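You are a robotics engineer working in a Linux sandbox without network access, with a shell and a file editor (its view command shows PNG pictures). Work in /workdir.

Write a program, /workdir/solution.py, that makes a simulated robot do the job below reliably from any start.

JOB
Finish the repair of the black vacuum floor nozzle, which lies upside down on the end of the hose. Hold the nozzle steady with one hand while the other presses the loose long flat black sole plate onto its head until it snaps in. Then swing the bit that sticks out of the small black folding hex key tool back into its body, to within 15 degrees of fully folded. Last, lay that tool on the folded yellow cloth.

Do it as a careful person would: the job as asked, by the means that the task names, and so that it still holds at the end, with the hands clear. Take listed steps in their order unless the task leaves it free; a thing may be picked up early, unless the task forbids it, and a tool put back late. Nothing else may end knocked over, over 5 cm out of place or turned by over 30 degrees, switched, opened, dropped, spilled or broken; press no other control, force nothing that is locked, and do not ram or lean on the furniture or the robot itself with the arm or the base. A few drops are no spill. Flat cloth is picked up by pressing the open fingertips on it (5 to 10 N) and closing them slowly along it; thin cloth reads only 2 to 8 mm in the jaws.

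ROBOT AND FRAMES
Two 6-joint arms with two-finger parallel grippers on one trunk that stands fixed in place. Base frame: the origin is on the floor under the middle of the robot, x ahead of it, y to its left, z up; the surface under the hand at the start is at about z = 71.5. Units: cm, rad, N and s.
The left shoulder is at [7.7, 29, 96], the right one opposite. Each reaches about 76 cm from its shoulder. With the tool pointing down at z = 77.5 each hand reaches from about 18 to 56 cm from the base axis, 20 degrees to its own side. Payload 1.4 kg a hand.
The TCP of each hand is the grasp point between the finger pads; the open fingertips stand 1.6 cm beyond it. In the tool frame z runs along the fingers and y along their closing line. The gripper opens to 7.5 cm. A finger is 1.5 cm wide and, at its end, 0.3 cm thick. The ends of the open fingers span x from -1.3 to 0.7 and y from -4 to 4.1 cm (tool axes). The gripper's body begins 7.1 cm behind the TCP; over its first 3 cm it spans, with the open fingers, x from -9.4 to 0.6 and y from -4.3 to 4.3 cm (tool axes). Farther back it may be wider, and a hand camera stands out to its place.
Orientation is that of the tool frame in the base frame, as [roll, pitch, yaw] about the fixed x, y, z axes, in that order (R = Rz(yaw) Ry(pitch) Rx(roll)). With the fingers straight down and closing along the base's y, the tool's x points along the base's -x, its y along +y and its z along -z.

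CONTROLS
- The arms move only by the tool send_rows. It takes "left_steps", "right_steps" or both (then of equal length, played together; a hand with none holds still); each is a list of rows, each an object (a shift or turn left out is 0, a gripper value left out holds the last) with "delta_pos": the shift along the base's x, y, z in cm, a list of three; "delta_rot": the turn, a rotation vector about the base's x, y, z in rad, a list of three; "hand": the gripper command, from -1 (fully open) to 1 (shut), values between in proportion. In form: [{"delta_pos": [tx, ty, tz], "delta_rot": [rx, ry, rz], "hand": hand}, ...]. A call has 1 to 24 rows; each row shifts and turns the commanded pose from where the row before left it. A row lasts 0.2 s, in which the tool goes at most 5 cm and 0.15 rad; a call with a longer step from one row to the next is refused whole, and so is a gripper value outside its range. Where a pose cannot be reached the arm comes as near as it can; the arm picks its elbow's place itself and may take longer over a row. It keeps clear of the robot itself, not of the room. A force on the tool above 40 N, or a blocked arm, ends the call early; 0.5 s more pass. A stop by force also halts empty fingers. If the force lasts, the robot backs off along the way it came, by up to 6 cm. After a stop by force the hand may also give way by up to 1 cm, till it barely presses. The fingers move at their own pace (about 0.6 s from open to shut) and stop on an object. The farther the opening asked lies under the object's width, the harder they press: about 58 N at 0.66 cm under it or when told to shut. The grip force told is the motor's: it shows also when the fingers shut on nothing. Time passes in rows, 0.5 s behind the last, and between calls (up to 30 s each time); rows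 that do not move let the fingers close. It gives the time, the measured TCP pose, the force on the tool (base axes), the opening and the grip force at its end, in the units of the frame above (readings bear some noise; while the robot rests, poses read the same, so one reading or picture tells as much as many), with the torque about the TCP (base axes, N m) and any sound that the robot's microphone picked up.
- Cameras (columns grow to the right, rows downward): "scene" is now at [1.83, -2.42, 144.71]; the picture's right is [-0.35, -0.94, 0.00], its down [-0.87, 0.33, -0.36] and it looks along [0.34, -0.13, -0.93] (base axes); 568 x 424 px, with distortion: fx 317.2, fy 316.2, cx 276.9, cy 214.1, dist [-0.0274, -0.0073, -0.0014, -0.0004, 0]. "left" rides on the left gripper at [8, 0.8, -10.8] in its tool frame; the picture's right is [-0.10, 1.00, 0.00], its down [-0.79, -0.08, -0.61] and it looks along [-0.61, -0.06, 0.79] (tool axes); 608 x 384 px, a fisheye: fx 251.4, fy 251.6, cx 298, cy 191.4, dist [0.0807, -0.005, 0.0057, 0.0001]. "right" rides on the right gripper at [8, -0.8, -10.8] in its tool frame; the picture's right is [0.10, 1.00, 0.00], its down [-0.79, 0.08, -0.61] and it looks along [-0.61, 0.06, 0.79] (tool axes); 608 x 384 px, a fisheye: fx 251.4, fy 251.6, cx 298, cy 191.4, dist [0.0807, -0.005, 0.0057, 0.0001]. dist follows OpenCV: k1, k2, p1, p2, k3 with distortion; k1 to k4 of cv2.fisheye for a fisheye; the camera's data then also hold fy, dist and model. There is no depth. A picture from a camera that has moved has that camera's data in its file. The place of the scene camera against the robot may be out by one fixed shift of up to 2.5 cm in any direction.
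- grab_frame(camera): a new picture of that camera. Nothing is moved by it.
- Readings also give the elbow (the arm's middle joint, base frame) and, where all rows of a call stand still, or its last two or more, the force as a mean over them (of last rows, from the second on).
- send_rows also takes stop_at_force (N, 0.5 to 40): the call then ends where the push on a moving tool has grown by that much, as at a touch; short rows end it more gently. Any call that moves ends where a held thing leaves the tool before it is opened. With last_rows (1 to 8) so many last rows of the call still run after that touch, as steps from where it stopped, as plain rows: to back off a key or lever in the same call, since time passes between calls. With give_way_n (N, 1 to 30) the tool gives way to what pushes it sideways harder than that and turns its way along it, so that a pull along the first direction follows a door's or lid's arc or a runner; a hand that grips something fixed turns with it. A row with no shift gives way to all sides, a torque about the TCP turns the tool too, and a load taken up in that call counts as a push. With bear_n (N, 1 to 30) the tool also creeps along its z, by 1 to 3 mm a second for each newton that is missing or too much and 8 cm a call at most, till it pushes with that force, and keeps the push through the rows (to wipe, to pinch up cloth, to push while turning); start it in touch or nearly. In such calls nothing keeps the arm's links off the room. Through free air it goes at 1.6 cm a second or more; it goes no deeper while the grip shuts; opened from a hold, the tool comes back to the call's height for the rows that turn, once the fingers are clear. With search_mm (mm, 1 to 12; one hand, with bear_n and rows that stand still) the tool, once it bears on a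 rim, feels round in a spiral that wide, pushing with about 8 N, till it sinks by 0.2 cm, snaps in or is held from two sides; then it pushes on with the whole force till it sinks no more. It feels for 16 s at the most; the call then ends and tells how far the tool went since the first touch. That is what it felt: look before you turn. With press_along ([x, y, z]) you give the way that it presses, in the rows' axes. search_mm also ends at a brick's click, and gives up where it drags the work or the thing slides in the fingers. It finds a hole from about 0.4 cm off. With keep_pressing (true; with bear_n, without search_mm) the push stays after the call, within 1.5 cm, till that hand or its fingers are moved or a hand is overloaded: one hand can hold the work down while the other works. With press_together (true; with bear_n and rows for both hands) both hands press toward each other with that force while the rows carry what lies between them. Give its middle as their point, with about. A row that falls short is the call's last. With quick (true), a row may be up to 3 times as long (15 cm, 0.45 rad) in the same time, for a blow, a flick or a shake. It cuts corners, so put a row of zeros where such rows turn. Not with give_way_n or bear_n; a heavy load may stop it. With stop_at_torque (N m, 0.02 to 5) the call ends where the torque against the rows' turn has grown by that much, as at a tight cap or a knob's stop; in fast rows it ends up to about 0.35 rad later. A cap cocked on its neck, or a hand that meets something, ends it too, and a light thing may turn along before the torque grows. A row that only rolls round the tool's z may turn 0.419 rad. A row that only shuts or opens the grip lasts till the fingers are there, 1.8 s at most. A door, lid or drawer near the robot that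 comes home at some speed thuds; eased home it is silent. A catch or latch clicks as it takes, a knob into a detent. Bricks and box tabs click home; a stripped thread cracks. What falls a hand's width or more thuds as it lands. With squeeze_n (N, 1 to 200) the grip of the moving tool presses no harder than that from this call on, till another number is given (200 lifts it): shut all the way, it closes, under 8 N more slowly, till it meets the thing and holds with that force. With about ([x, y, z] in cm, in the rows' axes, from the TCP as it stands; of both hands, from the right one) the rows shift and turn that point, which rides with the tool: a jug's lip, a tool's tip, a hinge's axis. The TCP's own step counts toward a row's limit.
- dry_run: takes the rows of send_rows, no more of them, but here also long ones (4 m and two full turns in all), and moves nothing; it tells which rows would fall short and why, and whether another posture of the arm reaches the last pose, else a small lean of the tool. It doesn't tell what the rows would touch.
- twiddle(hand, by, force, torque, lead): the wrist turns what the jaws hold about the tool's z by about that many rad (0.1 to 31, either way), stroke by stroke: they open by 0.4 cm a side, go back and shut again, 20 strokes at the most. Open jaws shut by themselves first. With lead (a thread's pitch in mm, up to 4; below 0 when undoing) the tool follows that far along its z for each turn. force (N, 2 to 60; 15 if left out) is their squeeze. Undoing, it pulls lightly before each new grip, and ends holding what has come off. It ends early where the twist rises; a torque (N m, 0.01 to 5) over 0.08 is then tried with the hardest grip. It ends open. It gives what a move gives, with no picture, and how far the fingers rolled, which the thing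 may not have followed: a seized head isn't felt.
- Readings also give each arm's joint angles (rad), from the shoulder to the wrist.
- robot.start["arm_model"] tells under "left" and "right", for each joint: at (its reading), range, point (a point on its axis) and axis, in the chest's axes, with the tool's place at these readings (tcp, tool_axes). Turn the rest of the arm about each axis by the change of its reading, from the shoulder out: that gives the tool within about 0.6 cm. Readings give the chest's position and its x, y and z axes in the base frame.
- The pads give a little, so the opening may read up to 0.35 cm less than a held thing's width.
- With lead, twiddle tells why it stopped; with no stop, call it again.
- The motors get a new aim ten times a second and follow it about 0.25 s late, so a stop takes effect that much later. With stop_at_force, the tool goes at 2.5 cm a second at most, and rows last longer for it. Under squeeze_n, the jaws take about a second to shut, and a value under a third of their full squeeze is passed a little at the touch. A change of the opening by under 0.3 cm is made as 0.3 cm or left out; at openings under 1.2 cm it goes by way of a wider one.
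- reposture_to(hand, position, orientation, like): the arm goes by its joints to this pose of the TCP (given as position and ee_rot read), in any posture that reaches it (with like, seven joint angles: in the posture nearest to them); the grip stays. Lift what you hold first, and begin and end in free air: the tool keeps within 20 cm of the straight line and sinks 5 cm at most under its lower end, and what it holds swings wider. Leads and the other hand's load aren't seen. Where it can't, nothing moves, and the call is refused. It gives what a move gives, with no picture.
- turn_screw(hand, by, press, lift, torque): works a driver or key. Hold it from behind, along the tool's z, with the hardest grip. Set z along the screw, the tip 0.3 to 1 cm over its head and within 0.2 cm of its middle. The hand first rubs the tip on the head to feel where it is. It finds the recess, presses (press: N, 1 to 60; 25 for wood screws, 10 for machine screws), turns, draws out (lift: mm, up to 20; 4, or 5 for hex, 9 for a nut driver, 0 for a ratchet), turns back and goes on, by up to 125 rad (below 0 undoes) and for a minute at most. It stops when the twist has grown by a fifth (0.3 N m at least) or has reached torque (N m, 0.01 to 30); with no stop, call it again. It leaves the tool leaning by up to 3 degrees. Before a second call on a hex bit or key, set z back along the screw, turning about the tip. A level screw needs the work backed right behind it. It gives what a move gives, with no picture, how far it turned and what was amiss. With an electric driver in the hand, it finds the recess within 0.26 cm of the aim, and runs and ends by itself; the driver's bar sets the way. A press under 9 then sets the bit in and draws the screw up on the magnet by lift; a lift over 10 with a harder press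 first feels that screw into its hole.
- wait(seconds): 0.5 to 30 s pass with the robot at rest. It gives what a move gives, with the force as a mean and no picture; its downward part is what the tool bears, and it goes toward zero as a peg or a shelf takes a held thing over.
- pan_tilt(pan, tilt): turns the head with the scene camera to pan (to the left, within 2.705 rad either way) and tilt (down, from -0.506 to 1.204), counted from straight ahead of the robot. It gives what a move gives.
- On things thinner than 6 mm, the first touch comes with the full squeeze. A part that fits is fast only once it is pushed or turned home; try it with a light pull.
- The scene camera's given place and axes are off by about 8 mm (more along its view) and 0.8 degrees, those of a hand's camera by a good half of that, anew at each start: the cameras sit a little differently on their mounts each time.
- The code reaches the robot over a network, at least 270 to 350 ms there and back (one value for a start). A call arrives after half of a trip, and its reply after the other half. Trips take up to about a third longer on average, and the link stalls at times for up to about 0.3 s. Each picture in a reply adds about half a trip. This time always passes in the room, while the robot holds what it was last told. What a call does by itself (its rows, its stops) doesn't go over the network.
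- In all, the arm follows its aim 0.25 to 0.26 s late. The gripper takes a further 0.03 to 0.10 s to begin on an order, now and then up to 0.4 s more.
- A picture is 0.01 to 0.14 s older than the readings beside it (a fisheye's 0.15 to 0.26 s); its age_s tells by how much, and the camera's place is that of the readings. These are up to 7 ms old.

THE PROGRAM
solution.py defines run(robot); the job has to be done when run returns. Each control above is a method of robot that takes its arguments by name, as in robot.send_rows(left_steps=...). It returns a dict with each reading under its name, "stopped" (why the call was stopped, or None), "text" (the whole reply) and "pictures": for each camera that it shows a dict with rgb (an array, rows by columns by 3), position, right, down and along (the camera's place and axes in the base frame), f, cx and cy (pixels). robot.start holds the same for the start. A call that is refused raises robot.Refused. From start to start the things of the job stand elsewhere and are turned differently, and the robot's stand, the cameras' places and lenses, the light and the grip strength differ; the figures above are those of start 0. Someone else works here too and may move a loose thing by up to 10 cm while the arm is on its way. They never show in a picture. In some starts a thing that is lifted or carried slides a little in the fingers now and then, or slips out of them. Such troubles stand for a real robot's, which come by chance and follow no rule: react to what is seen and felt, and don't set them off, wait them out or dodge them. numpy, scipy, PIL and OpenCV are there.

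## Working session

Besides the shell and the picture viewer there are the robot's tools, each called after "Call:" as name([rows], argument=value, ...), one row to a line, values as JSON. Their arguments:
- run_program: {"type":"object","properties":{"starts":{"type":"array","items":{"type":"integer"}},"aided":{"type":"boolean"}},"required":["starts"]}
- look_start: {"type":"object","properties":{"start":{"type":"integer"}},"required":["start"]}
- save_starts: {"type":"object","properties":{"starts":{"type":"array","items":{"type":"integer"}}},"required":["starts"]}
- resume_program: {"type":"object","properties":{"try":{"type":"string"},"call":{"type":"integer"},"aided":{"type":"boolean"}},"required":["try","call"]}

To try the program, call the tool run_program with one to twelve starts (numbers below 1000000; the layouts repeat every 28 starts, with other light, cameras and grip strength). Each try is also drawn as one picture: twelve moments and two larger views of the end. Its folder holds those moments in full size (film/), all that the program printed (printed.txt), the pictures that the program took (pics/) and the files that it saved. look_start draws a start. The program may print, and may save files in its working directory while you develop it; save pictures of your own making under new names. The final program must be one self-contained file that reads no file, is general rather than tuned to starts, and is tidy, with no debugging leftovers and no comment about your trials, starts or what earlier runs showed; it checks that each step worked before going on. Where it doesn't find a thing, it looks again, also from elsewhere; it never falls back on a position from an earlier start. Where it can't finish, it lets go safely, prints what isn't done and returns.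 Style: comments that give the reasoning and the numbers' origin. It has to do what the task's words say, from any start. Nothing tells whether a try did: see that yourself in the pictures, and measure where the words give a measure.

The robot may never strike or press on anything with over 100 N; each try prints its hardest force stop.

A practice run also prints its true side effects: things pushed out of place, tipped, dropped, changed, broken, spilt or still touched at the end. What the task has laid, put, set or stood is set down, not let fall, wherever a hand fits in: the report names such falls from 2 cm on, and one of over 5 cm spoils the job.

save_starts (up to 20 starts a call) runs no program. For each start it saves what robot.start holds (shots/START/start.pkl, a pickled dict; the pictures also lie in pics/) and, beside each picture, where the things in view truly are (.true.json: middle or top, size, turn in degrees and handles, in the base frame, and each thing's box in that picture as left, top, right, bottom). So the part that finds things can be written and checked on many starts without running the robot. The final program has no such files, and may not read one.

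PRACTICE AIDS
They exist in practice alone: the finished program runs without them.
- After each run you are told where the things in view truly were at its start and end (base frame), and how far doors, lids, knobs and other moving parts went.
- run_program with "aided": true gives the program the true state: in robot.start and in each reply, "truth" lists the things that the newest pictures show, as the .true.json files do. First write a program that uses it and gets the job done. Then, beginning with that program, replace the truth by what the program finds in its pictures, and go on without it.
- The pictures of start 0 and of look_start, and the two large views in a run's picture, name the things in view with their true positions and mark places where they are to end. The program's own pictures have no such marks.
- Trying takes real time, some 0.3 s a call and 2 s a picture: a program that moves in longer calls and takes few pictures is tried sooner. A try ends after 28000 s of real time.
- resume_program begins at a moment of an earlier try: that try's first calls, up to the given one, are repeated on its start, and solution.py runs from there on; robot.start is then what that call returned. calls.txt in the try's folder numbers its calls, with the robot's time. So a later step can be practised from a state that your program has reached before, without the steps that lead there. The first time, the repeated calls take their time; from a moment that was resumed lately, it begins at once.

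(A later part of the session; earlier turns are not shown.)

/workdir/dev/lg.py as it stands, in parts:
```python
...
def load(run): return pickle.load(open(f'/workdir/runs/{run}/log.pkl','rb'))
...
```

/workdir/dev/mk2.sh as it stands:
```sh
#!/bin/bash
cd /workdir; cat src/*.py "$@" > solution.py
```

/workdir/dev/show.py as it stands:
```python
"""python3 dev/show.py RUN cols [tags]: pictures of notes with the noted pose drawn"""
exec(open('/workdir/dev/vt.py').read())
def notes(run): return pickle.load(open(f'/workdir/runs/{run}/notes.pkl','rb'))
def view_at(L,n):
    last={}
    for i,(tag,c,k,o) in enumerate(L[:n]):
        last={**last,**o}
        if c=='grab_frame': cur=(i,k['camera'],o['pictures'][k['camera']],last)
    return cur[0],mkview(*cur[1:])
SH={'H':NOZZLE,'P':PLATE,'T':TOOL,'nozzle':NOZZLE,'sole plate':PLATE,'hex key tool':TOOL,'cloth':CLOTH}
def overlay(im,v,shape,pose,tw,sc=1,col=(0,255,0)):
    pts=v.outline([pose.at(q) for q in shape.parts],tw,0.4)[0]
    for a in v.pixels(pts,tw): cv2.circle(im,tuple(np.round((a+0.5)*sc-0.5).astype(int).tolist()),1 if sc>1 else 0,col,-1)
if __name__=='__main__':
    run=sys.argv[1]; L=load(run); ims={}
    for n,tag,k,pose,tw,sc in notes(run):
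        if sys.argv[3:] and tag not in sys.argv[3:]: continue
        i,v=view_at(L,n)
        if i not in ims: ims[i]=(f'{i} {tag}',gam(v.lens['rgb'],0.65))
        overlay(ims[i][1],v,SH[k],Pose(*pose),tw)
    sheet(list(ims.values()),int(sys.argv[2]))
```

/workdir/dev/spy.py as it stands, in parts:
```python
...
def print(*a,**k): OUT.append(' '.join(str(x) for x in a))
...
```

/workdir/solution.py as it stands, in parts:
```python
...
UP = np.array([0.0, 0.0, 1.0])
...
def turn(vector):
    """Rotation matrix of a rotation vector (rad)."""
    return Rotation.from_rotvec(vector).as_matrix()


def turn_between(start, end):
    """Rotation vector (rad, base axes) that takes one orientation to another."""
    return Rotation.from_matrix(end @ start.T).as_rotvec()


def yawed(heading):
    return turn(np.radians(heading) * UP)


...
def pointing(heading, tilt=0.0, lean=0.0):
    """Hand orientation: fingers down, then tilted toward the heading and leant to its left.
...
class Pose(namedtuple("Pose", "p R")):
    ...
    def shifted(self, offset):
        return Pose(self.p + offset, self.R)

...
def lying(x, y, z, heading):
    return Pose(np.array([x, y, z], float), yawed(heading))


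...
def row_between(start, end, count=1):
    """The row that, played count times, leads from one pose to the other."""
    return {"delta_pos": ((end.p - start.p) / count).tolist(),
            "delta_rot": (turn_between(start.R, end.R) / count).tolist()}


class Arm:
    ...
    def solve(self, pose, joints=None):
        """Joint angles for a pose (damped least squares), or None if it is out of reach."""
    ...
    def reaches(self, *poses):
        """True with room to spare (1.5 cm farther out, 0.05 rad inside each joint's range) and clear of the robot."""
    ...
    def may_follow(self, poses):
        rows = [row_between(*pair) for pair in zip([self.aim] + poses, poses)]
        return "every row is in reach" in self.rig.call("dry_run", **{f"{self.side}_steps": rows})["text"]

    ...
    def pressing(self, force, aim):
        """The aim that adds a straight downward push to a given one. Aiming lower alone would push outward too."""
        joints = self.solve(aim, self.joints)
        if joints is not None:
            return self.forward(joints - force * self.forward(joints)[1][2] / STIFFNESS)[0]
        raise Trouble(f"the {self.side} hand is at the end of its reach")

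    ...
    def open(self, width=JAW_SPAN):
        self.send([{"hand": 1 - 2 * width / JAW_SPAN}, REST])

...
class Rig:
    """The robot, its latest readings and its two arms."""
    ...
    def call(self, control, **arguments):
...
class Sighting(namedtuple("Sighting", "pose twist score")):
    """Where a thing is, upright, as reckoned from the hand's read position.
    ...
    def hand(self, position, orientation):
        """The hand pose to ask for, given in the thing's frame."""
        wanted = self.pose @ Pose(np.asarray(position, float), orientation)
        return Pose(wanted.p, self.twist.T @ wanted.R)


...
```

Call:
run_program(starts=[21,2,0], aided=true)

```text
start 21: the program ran to its end; ended at 443 s after 300 calls; force stops 0; side effects: none; picture: runs/030_start21/film.png
truly, at the start (base frame, cm): vacuum floor nozzle middle [45.2, -5.0, 73.5], turned 105.0 degrees; nozzle head middle [53.7, -0.6, 72.8], turned to 0.0 degrees (shut -14.0, open 14.0); fold-out cross-head bit middle [57.7, -25.9, 72.5], turned to 178.0 degrees (shut 0.0, open 180.0); folding hex key tool middle [52.7, -24.1, 72.6], turned -108.0 degrees; folded cleaning cloth middle [39.6, -31.1, 72.5], turned -135.0 degrees; near nozzle wheel middle [46.4, -0.2, 74.4], turned to 0.0 degrees (shut 0.0, open 360.0); vacuum hose handle middle [30.8, -16.5, 73.4], turned 105.0 degrees; far nozzle wheel middle [51.4, -7.5, 74.4], turned to 0.0 degrees (shut 0.0, open 360.0); plastic chip middle [15.2, -29.7, 71.6], turned -165.0 degrees; nozzle sole plate middle [63.0, 7.8, 72.0], turned -135.0 degrees; six millimetre hex key middle [50.5, -24.1, 72.7], turned to 0.0 degrees (shut 0.0, open 180.0); five millimetre hex key middle [50.8, -23.2, 72.7], turned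 to 0.0 degrees (shut 0.0, open 180.0); steel parts dish middle [44.2, -47.7, 72.3], turned -131.0 degrees; hand vacuum dust cup middle [75.1, 3.8, 76.8], turned -140.0 degrees
truly, at the end (base frame, cm): vacuum floor nozzle middle [45.0, -4.5, 73.5], turned 106.0 degrees; nozzle head middle [53.5, 0.0, 72.9], turned to 0.8 degrees (shut -14.0, open 14.0); folding hex key tool middle [38.0, -31.6, 74.6], turned -85.0 degrees; folded cleaning cloth middle [39.6, -31.1, 72.5], turned -135.0 degrees; six millimetre hex key middle [36.0, -32.4, 74.7], turned to 0.2 degrees (shut 0.0, open 180.0); five millimetre hex key middle [35.9, -31.5, 74.7], turned to 0.2 degrees (shut 0.0, open 180.0); four millimetre hex key middle [35.9, -30.8, 74.7], turned to 0.2 degrees (shut 0.0, open 180.0); steel parts dish middle [44.2, -47.7, 72.3], turned -131.0 degrees; vacuum hose handle middle [30.7, -16.2, 73.4], turned 106.0 degrees
truly, parts that move: nozzle head turns from -14 (shut) to 14 (open) degrees: 0 at the start, 0 to 0.8 on the way, 0.8 at the end; fold-out cross-head bit turns from 0 (shut) to 180 (open) degrees: 178 at the start, 12.8 to 180 on the way, 12.9 at the end; near nozzle wheel turns from 0 (shut) to 360 (open) degrees: 0 at the start, 0 to 0 on the way, -0 at the end; far nozzle wheel turns from 0 (shut) to 360 (open) degrees: 0 at the start, 0 to 3.2 on the way, 3.2 at the end; six millimetre hex key turns from 0 (shut) to 180 (open) degrees: 0 at the start, 0 to 0.2 on the way, 0.2 at the end; five millimetre hex key turns from 0 (shut) to 180 (open) degrees: 0 at the start, 0 to 0.2 on the way, 0.2 at the end; hand vacuum switch turns from -11 (shut) to 11 (open) degrees: -11 at the start, -11 to -11 on the way, -11 at the end; four millimetre hex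 key turns from 0 (shut) to 180 (open) degrees: 0 at the start, 0 to 0.2 on the way, 0.2 at the end
folding the bit: stopped in row 4 (right hand): the held thing left the tool; the commanded pose is now the measured one
laying the tool on the cloth: stopped in row 4 (right hand): the held thing left the tool; the commanded pose is now the measured one
Done: the sole plate is snapped in, and the folded tool lies on the cloth.

start 2: the program ran to its end; ended at 1074 s after 710 calls; force stops 0; side effects: none; picture: runs/030_start2/film.png
truly, at the start (base frame, cm): vacuum floor nozzle middle [48.8, -1.5, 73.5], turned 105.0 degrees; nozzle head middle [57.2, 2.9, 72.8], turned to 0.0 degrees (shut -14.0, open 14.0); folding hex key tool middle [61.7, -16.6, 72.6], turned -175.0 degrees; folded cleaning cloth middle [43.1, -27.6, 72.5], turned -135.0 degrees; vacuum hose handle middle [34.3, -13.0, 73.4], turned 105.0 degrees; steel parts dish middle [47.7, -44.2, 72.3], turned -131.0 degrees; far nozzle wheel middle [54.9, -4.0, 74.4], turned to 0.0 degrees (shut 0.0, open 360.0); near nozzle wheel middle [49.9, 3.4, 74.4], turned to 0.0 degrees (shut 0.0, open 360.0)
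truly, at the end (base frame, cm): vacuum floor nozzle middle [48.8, -0.5, 73.5], turned 108.0 degrees; nozzle head middle [57.0, 4.3, 72.8], turned to -0.1 degrees (shut -14.0, open 14.0); fold-out cross-head bit middle [61.9, -21.8, 72.5], turned to 178.0 degrees (shut 0.0, open 180.0); folding hex key tool middle [61.7, -16.6, 72.6], turned -175.0 degrees; folded cleaning cloth middle [43.1, -27.6, 72.5], turned -135.0 degrees; steel parts dish middle [47.7, -44.2, 72.3], turned -131.0 degrees; vacuum hose handle middle [34.7, -12.4, 73.4], turned 106.0 degrees; plastic chip middle [33.0, -4.8, 71.6], turned -165.0 degrees
truly, parts that move: nozzle head turns from -14 (shut) to 14 (open) degrees: 0 at the start, -0.1 to 0.1 on the way, -0.1 at the end; far nozzle wheel turns from 0 (shut) to 360 (open) degrees: 0 at the start, 0 to 0 on the way, -0 at the end; near nozzle wheel turns from 0 (shut) to 360 (open) degrees: 0 at the start, 0 to 0 on the way, -0 at the end; hand vacuum switch turns from -11 (shut) to 11 (open) degrees: -11 at the start, -11 to -11 on the way, -11 at the end; fold-out cross-head bit turns from 0 (shut) to 180 (open) degrees: 178 at the start, 178 to 178 on the way, 178 at the end; six millimetre hex key turns from 0 (shut) to 180 (open) degrees: 0 at the start, 0 to 0 on the way, 0 at the end; five millimetre hex key turns from 0 (shut) to 180 (open) degrees: 0 at the start, 0 to 0 on the way, 0 at the end; four millimetre hex key turns from 0 (shut) to 180 (open) degrees: 0 at the start, 0 to 0 on the way, 0 at the end
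snapping the sole plate in: the sole plate does not snap in
snapping the sole plate in: the sole plate does not snap in
snapping the sole plate in: the sole plate does not snap in
snapping the sole plate in: stopped in row 1 (left hand): the arm was blocked; the commanded pose is now the measured one
snapping the sole plate in: the sole plate does not snap in
Not done: snapping the sole plate in, folding the bit, laying the tool on the cloth.

start 0: the program ran to its end; ended at 316 s after 212 calls; force stops 0; side effects: none; picture: runs/030_start0/film.png
truly, at the start (base frame, cm): vacuum floor nozzle middle [35.5, -1.5, 73.5], turned 150.0 degrees; nozzle head middle [38.4, 7.6, 72.8], turned to 0.0 degrees (shut -14.0, open 14.0); fold-out cross-head bit middle [53.7, -2.4, 72.5], turned to 178.0 degrees (shut 0.0, open 180.0); folding hex key tool middle [55.8, -7.2, 72.6], turned 26.0 degrees; folded cleaning cloth middle [50.0, -24.0, 72.5], turned -90.0 degrees; vacuum hose handle middle [33.4, -19.9, 73.4], turned 150.0 degrees; near nozzle wheel middle [32.9, 2.7, 74.4], turned to 0.0 degrees (shut 0.0, open 360.0); nozzle sole plate middle [39.0, 20.1, 72.0], turned -90.0 degrees; far nozzle wheel middle [41.7, 1.0, 74.4], turned to 0.0 degrees (shut 0.0, open 360.0); hand vacuum switch middle [58.9, 25.0, 86.4], turned to -11.0 degrees (shut -11.0, open 11.0); hand vacuum dust cup middle [50.4, 25.8, 76.8], turned -95.0 degrees; dust cup release button middle [58.8, 22.4, 82.6], slid to -0.0 (shut 0.0, open 0.3); fan speed knob middle [53.0, 39.4, 97.5], turned to 0.0 degrees (shut 0.0, open 100.0); clear-handled screwdriver middle [46.8, 31.1, 72.0], turned -99.0 degrees; steel parts dish middle [65.0, -32.5, 72.3], turned -86.0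 degrees; fan front grille middle [54.5, 45.2, 87.0], turned -91.0 degrees
truly, at the end (base frame, cm): vacuum floor nozzle middle [35.6, -1.4, 73.5], turned 151.0 degrees; nozzle head middle [38.3, 7.7, 72.8], turned to -0.0 degrees (shut -14.0, open 14.0); fold-out cross-head bit middle [55.1, -23.0, 74.5], turned to 177.9 degrees (shut 0.0, open 180.0); folding hex key tool middle [49.9, -23.4, 74.6], turned -83.0 degrees; folded cleaning cloth middle [50.0, -24.0, 72.5], turned -90.0 degrees; fan speed knob middle [53.0, 39.4, 97.5], turned to 0.0 degrees (shut 0.0, open 100.0); fan front grille middle [54.5, 45.2, 87.0], turned -91.0 degrees; black dusting brush attachment middle [43.2, 49.9, 73.4], turned -86.0 degrees; clear-handled screwdriver middle [46.8, 31.1, 72.0], turned -99.0 degrees; black-handled paint brush middle [46.0, 43.7, 72.1], turned -89.0 degrees; vacuum hose handle middle [33.6, -19.8, 73.4], turned 150.0 degrees; fan rotor middle [58.6, 45.2, 87.0], turned to -0.0 degrees (shut 0.0, open 360.0); six millimetre hex key middle [47.9, -24.3, 74.7], turned to 0.1 degrees (shut 0.0, open 180.0); five millimetre hex key middle [47.8, -23.4, 74.7], turned to 0.1 degrees (shut 0.0, open 180.0); hand vacuum dust cup middle [50.4, 25.8, 76.8], turned -95.0 degrees; yellow desk fan middle [60.2, 45.2, 86.2], turned -91.0 degrees
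truly, parts that move: nozzle head turns from -14 (shut) to 14 (open) degrees: 0 at the start, 0 to 0 on the way, -0 at the end; fold-out cross-head bit turns from 0 (shut) to 180 (open) degrees: 178 at the start, 177.9 to 178 on the way, 177.9 at the end; near nozzle wheel turns from 0 (shut) to 360 (open) degrees: 0 at the start, 0 to 0 on the way, 0 at the end; far nozzle wheel turns from 0 (shut) to 360 (open) degrees: 0 at the start, 0 to 0 on the way, 0 at the end; hand vacuum switch turns from -11 (shut) to 11 (open) degrees: -11 at the start, -11 to -11 on the way, -11 at the end; dust cup release button slides from 0 (shut) to 3 (open) mm: -0 at the start, -0 to -0 on the way, -0 at the end; fan speed knob turns from 0 (shut) to 100 (open) degrees: 0 at the start, 0 to 0 on the way, 0 at the end; fan rotor turns from 0 (shut) to 360 (open) degrees: -0 at the start, -0 to -0 on the way, -0 at the end
Done: the sole plate is snapped in, and the folded tool lies on the cloth.
```

```bash
cd /workdir && cat runs/030_start21/out.txt; echo; echo ======; head -60 runs/030_start2/out.txt; echo =====; tail -22 runs/030_start0/out.txt
```

```text
6 scene nozzle 0.93 [55.36  0.91 74.2 ] -55.4 tw [-0.  0.  0.] err [-0.33  2.22  0.1 ] 0.5
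8 scene sole plate 0.95 [64.95  9.35 71.33] 125.3 tw [-0. -0. -0.] err [-0.19  2.48 -0.17] 1.3
12 neck nozzle 0.67 [53.99 -0.56 73.67] -58.3 tw [-0.7 -1.9 -0.2] err [ 0.12  0.26 -0.43] -2.3
20 over sole plate 0.85 [62.22  6.46 71.94] -60.4 tw [-3.2  3.6 -1.2] err [ 0.68 -1.4   0.44] -4.4
20 over nozzle 0.80 [52.01 -0.73 74.54] -60.4 tw [-3.2  3.6 -1.2] err [-0.45 -1.62  0.44] -4.4
grip [-6.   0.   1.6] [  0. -20.   0.]
23 bare nozzle 0.86 [52.24 -1.56 75.02] -60.2 tw [-3.7  3.8 -1.2] err [ 0.37 -1.89  0.92] -4.2
23 bare sole plate 0.88 [62.    5.56 72.42] -61.4 tw [-3.8  3.7 -1.2] err [ 1.3  -2.08  0.92] -5.4
25 pre sole plate 0.85 [62.43  7.12 72.24] -60.2 tw [-3.9  3.8 -1.3] err [ 0.25 -0.85  0.74] -4.2
touch [-6.24 -0.29  1.6 ] [-6.   0.   1.6]
held 0.76 [-6.35  0.44  1.74] [-0.26  0.11 -1.02]
42 held sole plate 0.76 [59.69  5.2  76.18] -59.5 tw [-4.1  4.  -1.4] err [ 0.33 -1.1   0.78] -4.5
55 top nozzle 0.93 [52.26 -1.9  74.61] -59.9 tw [-3.7  3.2 -1.2] err [ 0.66 -2.07  0.51] -4.0
55 top TRUE plate in head [-0.03 -0.22  0.3 ] -0.0
   marks [0.1  1.05] 0.9 [-11.7  -0.3] 0.86
   offset [ 0.05 -0.13 -0.2 ]
   touch at [-8.52 -5.19 -0.63]
   press 22 [-4.86  0.38  1.84] [ 4.5 -2.5 20.7] 
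   bear [-4.86  0.45  1.47] [-2.3  2.3 27.7] 
76 top nozzle 0.90 [52.37 -1.99 74.56] -59.9 tw [-3.6  3.2 -1.2] err [ 0.8  -2.03  0.46] -3.9
76 top TRUE plate in head [0.06 0.08 0.  ] -0.0
   marks [-0.05  1.3 ] 0.88 [-11.75  -0.05] 0.88
   offset [0.   0.12 0.05]
   touch at [-8.51 -5.21 -0.63]
   press 22 [-5.12  0.12  1.65] [ 3.3 -2.8 19.6] 
   bear [-5.14  0.08  1.19] [-3.1  1.2 27.8] 
94 top nozzle 0.95 [52.39 -1.97 74.6 ] -59.8 tw [-3.7  3.2 -1.2] err [ 0.79 -1.99  0.5 ] -3.8
94 top TRUE plate in head [0.06 0.08 0.  ] -0.0
   marks [-0.1  1.3] 0.87 [-11.75   0.05] 0.87
   offset [0.   0.22 0.05]
   nudge -9 [ 0.   -0.22  0.  ]
   touch at [-8.51 -5.21 -0.64]
106 top nozzle 0.93 [52.32 -1.97 74.59] -59.8 tw [-3.9  3.2 -1.2] err [ 0.75 -2.05  0.49] -3.9
106 top TRUE plate in head [0. 0. 0.] -0.0
   marks [-0.1  1.3] 0.88 [-11.75  -0.  ] 0.85
   offset [0.   0.17 0.05]
   touch at [-8.51 -5.21 -0.67]
   press 22 [-4.76  0.45  1.6 ] [-0.9  1.6 20.1] 
117 !! ['press_plate', 'fit_plate'] snap None
   bear [-4.72  0.44  1.13] [-3.5  2.6 28. ] snap
126 top nozzle 0.94 [52.38 -1.95 74.6 ] -59.8 tw [-3.8  3.3 -1.2] err [ 0.77 -1.99  0.5 ] -3.8
126 top TRUE plate in head [ 0.   0.  -0.1] -0.0
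   marks [-0.25  1.25] 0.89 [-11.8   -0.05] 0.89
   offset [-0.05  0.12 -0.  ]
137 scene hex key tool 0.76 [ 52.54 -24.26  72.75] 160.9 tw [-0. -0. -0.] err [-0.1  -0.2   0.15] -1.1
141 tool hex key tool 0.82 [ 53.37 -24.62  72.18] -21.1 tw [-2.  -2.6 -1.4] err [ 0.8  -0.29 -0.42] -3.1
   bit [0.01 0.52]
   spot [ 51.37 -20.62  72.18] 102 6.7281084 46.323100924996055
149 near hex key tool 0.80 [ 52.96 -24.36  72.57] -20.8 tw [-2.5 -3.3 -1.5] err [ 0.33 -0.17 -0.03] -2.8
155 !! ['rise', 'carry_tool'] None stopped in row 4 (right hand): the held thing left the tool; the commanded pose is now the measured one
folding the bit: stopped in row 4 (right hand): the held thing left the tool; the commanded pose is now the measured one
161 scene hex key tool 0.78 [ 51.38 -24.63  72.65] 161.7 tw [ 0. -0. -0.] err [-0.04 -0.25  0.05] -1.3
165 tool hex key tool 0.85 [ 52.19 -25.11  72.47] -20.1 tw [-2.5 -4.1 -1.9] err [ 0.87 -0.47 -0.13] -3.1
   bit [0.02 0.62]
   spot [ 51.19 -20.11  72.47] 102 6.97717 46.2596978036042
173 near hex key tool 0.78 [ 51.78 -24.67  72.58] -20.4 tw [-2.5 -3.9 -1.9] err [ 0.35 -0.17 -0.02] -3.4
183 start TRUE bit 177.9 ([52.2, -22.0, 80.2], 17.0, 74)
184 flat TRUE bit 180.0 ([51.3, -20.1, 72.7], 18.0, 4)
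187 released TRUE bit 180.0 ([51.3, -20.0, 72.6], 18.0, 1)
191 tool hex key tool 0.77 [ 51.75 -20.32  72.38] 105.1 tw [-1.2  2.4 -1.5] err [-0.45 -0.33 -0.22] -2.9
   bit [ 0.54 -0.02]
   spot [ 51.75 -20.32  72.38] 102 7.224507 46.7560390827642
202 near hex key tool 0.75 [ 51.18 -20.18  72.69] 103.7 tw [-1.3 -0.8 -1.4] err [-0.13  0.17  0.09] -4.3
220 start TRUE bit 180.0 ([52.6, -22.1, 80.0], 16.0, 82)
221 flat TRUE bit 15.0 ([51.7, -20.1, 72.7], 17.0, 4)
224 released TRUE bit 12.8 ([51.7, -20.2, 72.6], 17.0, 1)
228 tool hex key tool 0.83 [ 52.09 -20.33  72.32] 100.4 tw [-0.6  0.6 -3.2] err [-0.24 -0.34 -0.28] -6.6
   bit [ 0.   -0.01]
231 near hex key tool 0.79 [ 51.87 -20.36  72.25] 101.1 tw [-0.1  2.  -3.3] err [-0.2  -0.11 -0.35] -5.9
   bridge [-0.31 -0.23  0.2 ] [ 2.6  0.  10.1]
241 fingertip TRUE bit 12.8 ([51.7, -20.2, 72.6], 17.0, 1)
247 scene cloth 0.92 [ 39.  -31.   73.5] 50.0 tw [0. 0. 0.] err [ 0.35 -0.49  0.  ] 5.0
249 scene hex key tool 0.93 [ 51.78 -20.43  72.47] 109.1 tw [-0.  0.  0.] err [-0.24 -0.01 -0.13] 2.1
253 tool hex key tool 0.84 [ 52.04 -20.7   72.21] 100.3 tw [ 0.1  2.3 -4.2] err [-0.58 -0.18 -0.39] -6.7
   bit [ 0. -0.]
256 near hex key tool 0.76 [ 51.62 -20.46  72.63] 100.3 tw [-0.   1.  -4.2] err [-0.23  0.16  0.03] -6.7
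263 !! ['rise', 'carry_tool'] None stopped in row 4 (right hand): the held thing left the tool; the commanded pose is now the measured one
laying the tool on the cloth: stopped in row 4 (right hand): the held thing left the tool; the commanded pose is now the measured one
270 scene cloth 0.93 [ 39.  -31.   73.5] 50.0 tw [0. 0. 0.] err [ 0.35 -0.49  0.  ] 5.0
272 scene hex key tool 0.89 [ 50.42 -20.67  72.46] 109.9 tw [-0.  0.  0.] err [-0.27  0.06 -0.14] 2.9
276 tool hex key tool 0.84 [ 50.69 -20.94  72.17] 99.3 tw [ 0.1  2.1 -5. ] err [-0.6  -0.13 -0.43] -7.7
   bit [0.01 0.01]
279 near hex key tool 0.77 [ 50.3  -20.63  72.59] 99.5 tw [-0.1  1.1 -5.1] err [-0.2   0.16 -0.01] -7.5
288 cloth cloth 0.47 [ 38.5 -31.5  73.5] 40.0 tw [-1.   0.4 -5.1] err [ 1.06 -0.49  0.  ] -5.0
291 setdown TRUE bit 12.9 ([38.1, -31.6, 74.6], -85.0, 1)
298 tool hex key tool 0.84 [ 38.16 -32.06  75.06] 178.1 tw [ 0.8  1.8 -4.9] err [ 0.12 -0.48  0.46] -6.9
   bit [-0.01  0.  ]
Done: the sole plate is snapped in, and the folded tool lies on the cloth.

======
4 scene nozzle 0.95 [57.58  2.27 73.42] -55.1 tw [ 0. -0. -0.] err [ 0.74 -0.04 -0.68] 0.9
6 scene sole plate 0.94 [66.88 10.65 70.93] 126.4 tw [-0.  0. -0.] 
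10 neck nozzle 0.59 [56.83  4.19 73.67] -51.0 tw [-0.1  3.4  0.1] err [-1.28  0.41 -0.43] 5.0
18 over sole plate 0.88 [67.07 12.36 71.85] -51.8 tw [ 1.  -1.6  2.2] err [-0.48  1.01  0.35] 4.2
18 over nozzle 0.82 [58.16  3.33 74.45] -52.0 tw [ 1.  -1.6  2.2] err [0.27 0.98 0.35] 4.0
grip [-6.   0.   1.6] [  0. -38.   0.]
21 bare nozzle 0.75 [57.62  3.49 74.28] -52.0 tw [ 1.  -1.7  2.2] err [-0.17  0.62  0.18] 4.0
21 bare sole plate 0.77 [66.66 12.2  71.68] -51.2 tw [ 0.9 -1.7  2.2] err [-0.58  0.58  0.18] 4.8
23 pre sole plate 0.82 [67.06 12.18 71.42] -51.7 tw [ 0.9 -1.3  2.2] err [-0.33  0.9  -0.08] 4.3
touch [-6.29 -0.35  1.48] [-6.   0.   1.6]
held 0.74 [-6.23 -0.32  1.48] [-0.21 -0.51  2.28]
37 held sole plate 0.74 [64.65 10.21 75.64] -54.2 tw [ 0.7 -1.7  2.4] err [-0.44  0.45 -0.06] 3.8
52 top nozzle 0.76 [57.46  3.62 74.66] -51.6 tw [ 0.3 -1.9  2.2] err [-0.36  0.57  0.56] 3.6
52 top TRUE plate in head [ 0.28  0.05 -0.2 ] -0.8
   marks [0.2  1.25] 0.9 [-11.4  -0.1] 0.93
   offset [ 0.35  0.07 -0.  ]
   nudge -4.5 [-0.35  0.    0.  ]
   touch at [-20.97 -15.37   0.14]
71 top nozzle 0.76 [57.44  3.62 74.69] -51.5 tw [ 0.1 -2.   2.2] err [-0.29  0.49  0.59] 3.7
71 top TRUE plate in head [ 0.11 -0.2  -0.2 ] -0.8
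   marks [0.   1.05] 0.92 [-11.6   -0.35] 0.92
   offset [ 0.15 -0.18 -0.2 ]
   touch at [-20.94 -15.41   0.07]
   press 22 [-6.49 -0.    0.93] [ 0.4  0.1 17.9] 
   bear [-6.49 -0.02  0.56] [-4.9  2.7 27.4] 
90 top nozzle 0.74 [57.42  3.64 74.69] -51.1 tw [-0.2 -1.7  2.1] err [-0.27  0.57  0.59] 4.1
90 top TRUE plate in head [ 0.75  0.21 -0.2 ] 0.2
   marks [0.55 1.35] 0.88 [-11.    -0.05] 0.93
   offset [0.75 0.12 0.1 ]
   nudge -4.5 [-0.75 -0.13  0.  ]
   touch at [-12.69 -12.97  14.76]
108 top nozzle 0.74 [57.51  4.05 74.8 ] -50.6 tw [ 0.2 -1.9  2.1] err [-0.47  0.82  0.7 ] 4.6
108 top TRUE plate in head [ 0.08 -0.06 -0.2 ] 0.2
   marks [-0.05  1.05] 0.9 [-11.7   -0.35] 0.93
   offset [ 0.05 -0.18 -0.2 ]
   nudge -4.5 [-0.05  0.26  0.  ]
   touch at [-10.43 -15.1   29.66]
121 top nozzle 0.76 [57.55  4.06 74.75] -50.6 tw [ 0.4 -1.8  2.1] err [-0.44  0.86  0.65] 4.1
121 top TRUE plate in head [ 0.16 -0.12 -0.2 ] -0.3
   marks [0.  1.1] 0.91 [-11.65  -0.35] 0.92
   offset [ 0.1  -0.18 -0.15]
   nudge -4.5 [-0.1  0.2  0. ]
   touch at [-20.67 -15.77   0.22]
139 top nozzle 0.76 [57.4  3.7 74.7] -50.9 tw [ 0.2 -2.   2.1] err [-0.23  0.53  0.6 ] 3.8
139 top TRUE plate in head [ 0.16 -0.12 -0.2 ] -0.3
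   marks [0.  1.1] 0.91 [-11.65  -0.3 ] 0.93
   offset [ 0.1  -0.13 -0.15]
   nudge -4.5 [-0.1  0.2  0. ]
   touch at [-20.76 -15.65   0.11]
153 top nozzle 0.74 [57.37  3.74 74.72] -50.8 tw [ 0.2 -1.9  2.1] err [-0.29  0.53  0.62] 3.9
153 top TRUE plate in head [ 0.16 -0.12 -0.2 ] -0.3
   marks [0.  1.1] 0.91 [-11.65  -0.3 ] 0.92
   offset [ 0.1  -0.13 -0.15]
   nudge -4.5 [-0.1  0.2  0. ]
   touch at [-10.48 -15.07  29.66]
170 top nozzle 0.77 [57.48  4.05 74.77] -50.5 tw [ 0.3 -1.9  2.1] err [-0.47  0.8   0.67] 4.2
170 top TRUE plate in head [ 0.16 -0.12 -0.2 ] -0.3
   marks [0.   1.05] 0.9 [-11.65  -0.4 ] 0.92
   offset [ 0.1  -0.23 -0.2 ]
   nudge -4.5 [-0.1   0.26  0.  ]
=====
   offset [ 0.05 -0.13 -0.  ]
149 scene hex key tool 0.84 [55.85 -6.57 72.33] 116.0 tw [-0.  0.  0.] err [ 0.55 -0.32 -0.27] -0.0
153 tool hex key tool 0.84 [56.29 -6.35 72.79] 119.0 tw [ 1.5 -2.6  2.1] err [ 0.55 -0.81  0.19] 3.0
   bit [0.63 0.  ]
   drag [-5.43 -2.55  0.  ] 3.4
156 near hex key tool 0.83 [56.21 -6.23 72.98] 118.6 tw [ 1.2 -3.4  2.2] err [ 0.69 -0.79  0.38] 2.6
   bridge [-0.24 -0.08 -0.1 ] [-5.7 -3.   7.3]
167 tool hex key tool 0.77 [52.5  -7.95 72.77] 115.5 tw [ 1.1 -3.7  1.7] err [ 0.68 -0.83  0.17] 2.5
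   bit [0. 0.]
170 near hex key tool 0.73 [52.48 -8.02 72.81] 115.5 tw [ 1.2 -3.8  1.7] err [ 0.62 -0.78  0.21] 2.5
   bridge [-0.21 -0.08 -0.13] [ 6.3  3.6 14.2]
174 fingertip TRUE bit 178.0 ([52.0, -8.9, 72.6], 23.0, 1)
180 scene cloth 0.79 [ 49.  -23.5  73.5] 0.0 tw [0. 0. 0.] err [-0.5 -1.   0. ] -90.0
182 scene hex key tool 0.90 [51.95 -8.23 72.43] 115.1 tw [-0.  0.  0.] err [ 0.64 -0.22 -0.17] 2.1
186 tool hex key tool 0.79 [52.42 -7.8  72.69] 114.8 tw [ 1.3 -4.   1.3] err [ 0.85 -0.81  0.09] 1.8
   bit [ 0.5  -0.01]
189 near hex key tool 0.76 [51.92 -7.8  73.08] 115.4 tw [ 1.  -5.5  1.2] err [ 1.05 -0.36  0.48] 2.4
198 cloth cloth 0.47 [ 50.  -23.   73.5] 10.0 tw [5.1 2.4 1.2] err [-1.  0.  0.] -80.0
203 setdown TRUE bit 177.9 ([49.8, -23.4, 74.5], -83.0, 5)
210 tool hex key tool 0.72 [ 50.51 -22.91  75.44] 8.7 tw [ 5.1 -0.9  1.1] err [0.67 0.41 0.84] 1.7
   bit [0.09 0.  ]
Done: the sole plate is snapped in, and the folded tool lies on the cloth.
```

```bash
cd /workdir && grep -E "TRUE plate|press|bear|nudge|snapping|!!" runs/030_start2/out.txt | sed -n 17,200p | cut -c1-90; echo; grep -E "TRUE plate|press|bear|nudge|drag|offset" runs/027_start2/out.txt runs/028*/out.txt | cut -c1-120; python3 dev/show.py 030_start0 3 tool near cloth
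```

```text
   nudge -4.5 [-0.1   0.26  0.  ]
snapping the sole plate in: the sole plate does not snap in
215 top TRUE plate in head [ 0.16 -0.12 -0.2 ] -0.3
   nudge -4.5 [-0.25  0.26  0.  ]
235 top TRUE plate in head [ 0.08 -0.06 -0.2 ] -0.3
   press 22 [-6.29 -0.16  0.93] [-2.1  0.6 16.8] 
   bear [-6.23 -0.16  0.74] [-6.2  3.  29. ] 
255 top TRUE plate in head [ 0.95  0.3  -0.2 ] -0.6
   nudge -4.5 [-1.05 -0.26  0.  ]
275 top TRUE plate in head [ 0.02 -0.14 -0.2 ] 0.4
   nudge -4.5 [-0.15  0.26  0.  ]
288 top TRUE plate in head [ 0.02 -0.14 -0.2 ] 0.4
   nudge -4.5 [-0.1   0.26  0.  ]
303 top TRUE plate in head [ 0.02 -0.14 -0.2 ] -0.1
   nudge -4.5 [-0.1   0.26  0.  ]
320 top TRUE plate in head [ 0.02 -0.14 -0.2 ] -0.1
   nudge -4.5 [-0.1   0.26  0.  ]
332 top TRUE plate in head [-0.06 -0.08 -0.2 ] -0.1
   nudge -4.5 [-0.1   0.26  0.  ]
snapping the sole plate in: the sole plate does not snap in
378 top TRUE plate in head [ 0.08 -0.06 -0.2 ] -0.1
   press 22 [-5.78 -0.04  1.02] [ 2.4 -1.3 21. ] 
   bear [-5.82 -0.07  0.78] [-5.   2.  28.2] 
395 top TRUE plate in head [ 0.02 -0.14 -0.2 ] -0.1
   nudge -4.5 [-0.1   0.26  0.  ]
412 top TRUE plate in head [ 0.02 -0.14 -0.2 ] -0.1
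   nudge -4.5 [-0.1   0.26  0.  ]
430 top TRUE plate in head [ 0.02 -0.14 -0.2 ] -0.1
   nudge -4.5 [-0.1   0.26  0.  ]
443 top TRUE plate in head [ 0.02 -0.14 -0.2 ] -0.4
   nudge -4.5 [-0.1   0.26  0.  ]
459 top TRUE plate in head [-0.06 -0.08 -0.2 ] -0.4
   nudge -4.5 [-0.1   0.26  0.  ]
471 top TRUE plate in head [-0.06 -0.08 -0.2 ] -0.4
   nudge -4.5 [-0.1   0.26  0.  ]
482 top TRUE plate in head [-0.06 -0.08 -0.2 ] 0.6
   nudge -4.5 [-0.1   0.26  0.  ]
snapping the sole plate in: the sole plate does not snap in
528 top TRUE plate in head [ 0.08 -0.06 -0.2 ] 0.1
   press 22 [-5.66  0.01  1.  ] [ 2.5  0.  20.2] 
   bear [-5.73  0.09  0.79] [-6.6  1.7 29.6] 
537 !! ['press_plate', 'fit_plate'] None stopped in row 1 (left hand): the arm was blocked
snapping the sole plate in: stopped in row 1 (left hand): the arm was blocked; the command
571 top TRUE plate in head [-0.2 -0.1  0. ] 0.1
   nudge -4.5 [-0.    0.33  0.  ]
585 top TRUE plate in head [0.06 0.08 0.  ] -0.9
   nudge -4.5 [-0.25  0.    0.  ]
601 top TRUE plate in head [-0.08  0.06  0.  ] 1.1
   press 22 [-6.03  0.05  0.9 ] [-3.2  0.9 18.2] 
   bear [-6.02  0.04  0.7 ] [-4.5  2.9 27.7] 
616 top TRUE plate in head [0.06 0.08 0.  ] 0.1
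   nudge -4.5 [-0.2  0.   0. ]
633 top TRUE plate in head [-0.02  0.14  0.  ] 0.1
   press 22 [-5.93  0.07  0.86] [-4.   1.4 18.3] 
   bear [-5.98  0.08  0.62] [-4.6  1.9 28.1] 
653 top TRUE plate in head [0.06 0.08 0.  ] 0.1
   nudge -4.5 [-0.2  0.   0. ]
672 top TRUE plate in head [-0.08  0.06  0.  ] 1.1
   nudge -4.5 [-0.15  0.07  0.  ]
686 top TRUE plate in head [-0.08  0.06  0.  ] 0.1
   press 22 [-5.84  0.12  0.87] [ 1.2 -1.1 18.9] 
   bear [-5.87  0.18  0.61] [-6.7  2.2 28.7] 
snapping the sole plate in: the sole plate does not snap in
Not done: snapping the sole plate in, folding the bit, laying the tool on the cloth.

runs/027_start2/out.txt:46    TRUE plate in head [0.34 0.13 0.9 ] 0.2
runs/027_start2/out.txt:52 top TRUE plate in head [ 0.34  0.13 -0.2 ] 0.2
runs/027_start2/out.txt:   offset [ 0.35 -0.08  0.05]
runs/027_start2/out.txt:72 top TRUE plate in head [ 0.03 -0.14 -0.2 ] 0.2
runs/027_start2/out.txt:   offset [-0.05 -0.28 -0.2 ]
runs/027_start2/out.txt:   press [-1.16 -1.41  1.38] [-2.9  1.3 21.4] snap
runs/027_start2/out.txt:87 top TRUE plate in head [ 0.06  0.08 -0.1 ] 0.2
runs/027_start2/out.txt:   offset [-0.05 -0.08 -0.  ]
runs/028_start12/out.txt:43    TRUE plate in head [0.14 0.03 0.6 ] -0.0
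runs/028_start12/out.txt:49 top TRUE plate in head [-0.08  0.06  0.  ] -0.0
runs/028_start12/out.txt:   offset [-0.05  0.07  0.05]
runs/028_start12/out.txt:   press [-3.46 -1.03  2.33] [-3.   2.4 26.4] snap
runs/028_start12/out.txt:69 top TRUE plate in head [-0.03  0.14 -0.1 ] -0.0
runs/028_start12/out.txt:   offset [-0.05  0.02  0.05]
runs/028_start21/out.txt:49    TRUE plate in head [ 0.05 -0.28  0.6 ] -0.8
runs/028_start21/out.txt:55 top TRUE plate in head [ 0.05 -0.28  0.2 ] -0.8
runs/028_start21/out.txt:   offset [ 0.15 -0.18 -0.3 ]
runs/028_start22/out.txt:47    TRUE plate in head [-0.03 -0.22  0.7 ] -0.0
runs/028_start22/out.txt:53 top TRUE plate in head [0. 0. 0.] -0.0
runs/028_start22/out.txt:   offset [ 0.05 -0.13 -0.  ]
runs/028_start22/out.txt:   press [-3.65 -1.37  1.38] [-1.4  3.  20.2] snap
runs/028_start22/out.txt:68 top TRUE plate in head [ 0.   0.  -0.1] -0.0
runs/028_start22/out.txt:   offset [ 0.   -0.13 -0.  ]
```

View /workdir/view/a.png

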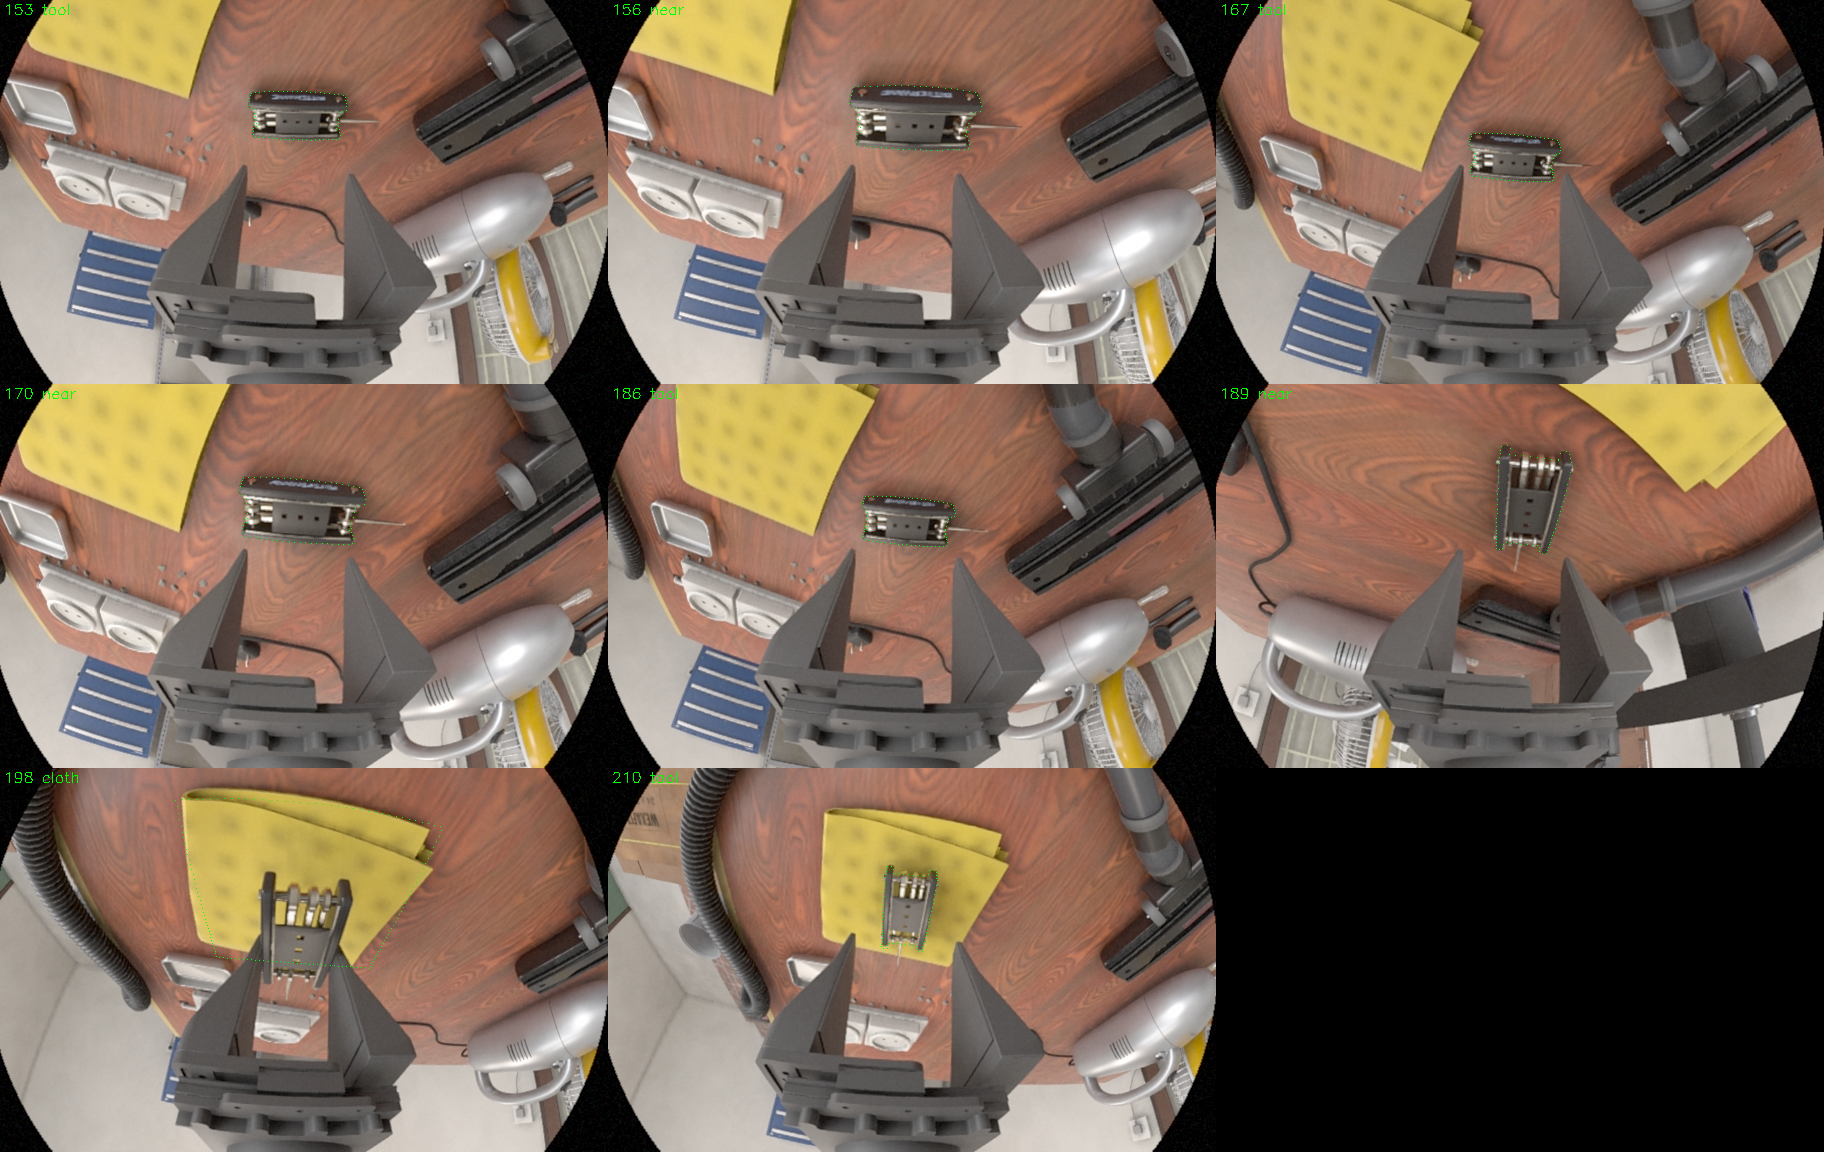

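```bash
cd /workdir && sed -n 53,60p runs/030_start21/calls.txt | cut -c1-150; grep -n -A16 "def press_plate" runs/028_start12/solution.py | head -30; grep -E "press|bear|TRUE plate" runs/030_start0/out.txt
cat > dev/p1.py <<'E'
def resumed(robot,n):
    s=pickle.load(open(f'/workdir/shots/{n}/start.pkl','rb')) if 0 else None
    return s
def dev_run(robot):
    print(list(robot.start.keys()))
    rig=Rig(robot); hand=rig.left
    head=Sighting(lying(52.26,-1.9,74.61,-59.9),turn(yawed(-59.9)@np.radians([-3.7,3.2,-1.2])),1)
    for lean in (0,-10,-20,10):
      for tilt in (10,18,26):
        line=[]
        for heading in (-30,-15,0,15,30,45):
            pose=head.hand((-0.5,0,2.5),pointing(heading,tilt,lean))
            if hand.solve(pose) is None or not hand.reaches(pose.shifted(3*UP),pose): line.append(' x'); continue
            best=0
            for f in (32,28,24,20,16,12):
                try:
                    if hand.may_follow([pose,hand.pressing(f,pose)]): best=f; break
                except Trouble: pass
            line.append('%2d'%best)
        print('lean',lean,'tilt',tilt,' '.join(line))
    pose=head.hand((-0.5,0,2.5),pointing(0,18)); d=hand.pressing(30,pose)
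    print(pose.p,d.p,np.degrees(turn_between(pose.R,d.R)))
    rows=[row_between(hand.aim,pose),row_between(pose,d)]
    print(rig.call('dry_run',left_steps=rows)['text'][:700])
E
dev/mk2.sh dev/spy.py dev/p1.py
```

```text
53 78.5 s dry_run
54 80.7 s send_rows
55 81.0 s grab_frame
56 81.6 s dry_run
57 84.0 s send_rows
58 85.2 s send_rows
59 86.6 s send_rows
60 87.8 s send_rows
796:def press_plate(hand, head):
797-    """Press on the plate's middle; gives whether it was heard to snap."""
798-    touching = touch_plate(hand, head, -3)
799-    hand.go(hand.pressing(22, touching), step=1.2, rest=2)
800-    print('   press', head.pose.local(hand.pose.p), hand.read('force'), hand.rig.reading['heard'])
801-    snapped = hand.rig.heard("snap")
802-    if not snapped:
803-        hand.follow([], rest=12, bear_n=30, press_along=[0, 0, -1])
804-        print('   bear', head.pose.local(hand.pose.p), hand.read('force'), hand.rig.reading['heard'])
805-        snapped = hand.rig.heard("snap")
806-    hand.go(touching, step=2, rest=0)
807-    hand.rise(3)
808-    hand.retake_aim()
809-    print('   retake', hand.aim.p - hand.pose.p)
810-    hand.open(6.3)
811-    return snapped
812-
55 top TRUE plate in head [-0.06 -0.21  0.2 ] -0.6
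71 top TRUE plate in head [-0.08 -0.12  0.3 ] 0.4
   press 22 [-4.92  0.95  2.28] [ 0.3 -0.9 19.6] 
   bear [-5.27  1.15  1.27] [-1.8  0.9 30.2] 
90 top TRUE plate in head [-0.14 -0.33  0.2 ] 0.4
104 top TRUE plate in head [-0.08 -0.12  0.3 ] 0.4
120 top TRUE plate in head [0. 0. 0.] 0.4
   press 22 [-5.13  0.97  2.06] [-1.   0.2 21.3] 
130 !! ['press_plate', 'fit_plate'] snap None
   bear [-5.16  1.02  1.67] [-2.   1.7 30.1] snap
138 top TRUE plate in head [-0.02  0.1  -0.1 ] 0.4
```

Call:
resume_program(try="030_start21", call=54, aided=true)

```text
start 21: the program ran to its end; ended at 127 s after 151 calls; force stops 0; side effects: floor nozzle is still touched; picture: runs/031_start21/film.png
truly, at the start (base frame, cm): vacuum floor nozzle middle [45.2, -5.0, 73.5], turned 105.0 degrees; nozzle head middle [53.7, -0.6, 72.8], turned to 0.0 degrees (shut -14.0, open 14.0); fold-out cross-head bit middle [57.7, -25.9, 72.5], turned to 178.0 degrees (shut 0.0, open 180.0); folding hex key tool middle [52.7, -24.1, 72.6], turned -108.0 degrees; folded cleaning cloth middle [39.6, -31.1, 72.5], turned -135.0 degrees; near nozzle wheel middle [46.4, -0.2, 74.4], turned to 0.0 degrees (shut 0.0, open 360.0); vacuum hose handle middle [30.8, -16.5, 73.4], turned 105.0 degrees; far nozzle wheel middle [51.4, -7.5, 74.4], turned to 0.0 degrees (shut 0.0, open 360.0); plastic chip middle [15.2, -29.7, 71.6], turned -165.0 degrees; nozzle sole plate middle [63.0, 7.8, 72.0], turned -135.0 degrees; six millimetre hex key middle [50.5, -24.1, 72.7], turned to 0.0 degrees (shut 0.0, open 180.0); five millimetre hex key middle [50.8, -23.2, 72.7], turned to 0.0 degrees (shut 0.0, open 180.0); steel parts dish middle [44.2, -47.7, 72.3], turned -131.0 degrees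; hand vacuum dust cup middle [75.1, 3.8, 76.8], turned -140.0 degrees
truly, at the end (base frame, cm): vacuum floor nozzle middle [45.1, -4.7, 73.5], turned 105.0 degrees; nozzle head middle [53.6, -0.2, 72.8], turned to -0.0 degrees (shut -14.0, open 14.0); fold-out cross-head bit middle [57.7, -25.9, 72.5], turned to 178.0 degrees (shut 0.0, open 180.0); folding hex key tool middle [52.7, -24.1, 72.6], turned -108.0 degrees; folded cleaning cloth middle [39.6, -31.1, 72.5], turned -135.0 degrees; near nozzle wheel middle [46.3, 0.2, 74.4], turned to 0.0 degrees (shut 0.0, open 360.0); far nozzle wheel middle [51.3, -7.2, 74.4], turned to 0.0 degrees (shut 0.0, open 360.0); nozzle sole plate middle [53.4, -0.3, 74.9], turned -135.0 degrees; plastic chip middle [29.4, -8.3, 71.6], turned -165.0 degrees; vacuum hose handle middle [30.8, -16.3, 73.4], turned 106.0 degrees; four millimetre hex key middle [51.0, -22.6, 72.7], turned to 0.0 degrees (shut 0.0, open 180.0); five millimetre hex key middle [50.8, -23.2, 72.7], turned to 0.0 degrees (shut 0.0, open 180.0); six millimetre hex key middle [50.5, -24.1, 72.7], turned to 0.0 degrees (shut 0.0, open 180.0); hand vacuum dust cup middle [75.1, 3.8, 76.8], turned -140.0 degrees; grit crumb middle [57.8, -34.0, 71.7], turned 153.0 degrees; grit crumb middle [55.8, -35.5, 71.8], turned 16.0 degrees
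truly, parts that move: nozzle head turns from -14 (shut) to 14 (open) degrees: 0 at the start, 0 to 0 on the way, -0 at the end; fold-out cross-head bit turns from 0 (shut) to 180 (open) degrees: 178 at the start, 178 to 178 on the way, 178 at the end; near nozzle wheel turns from 0 (shut) to 360 (open) degrees: 0 at the start, 0 to 0 on the way, 0 at the end; far nozzle wheel turns from 0 (shut) to 360 (open) degrees: 0 at the start, 0 to 0 on the way, 0 at the end; six millimetre hex key turns from 0 (shut) to 180 (open) degrees: 0 at the start, 0 to 0 on the way, 0 at the end; five millimetre hex key turns from 0 (shut) to 180 (open) degrees: 0 at the start, 0 to 0 on the way, 0 at the end; hand vacuum switch turns from -11 (shut) to 11 (open) degrees: -11 at the start, -11 to -11 on the way, -11 at the end; fan speed knob turns from 0 (shut) to 100 (open) degrees: 0 at the start, 0 to 0 on the way, 0 at the end
```

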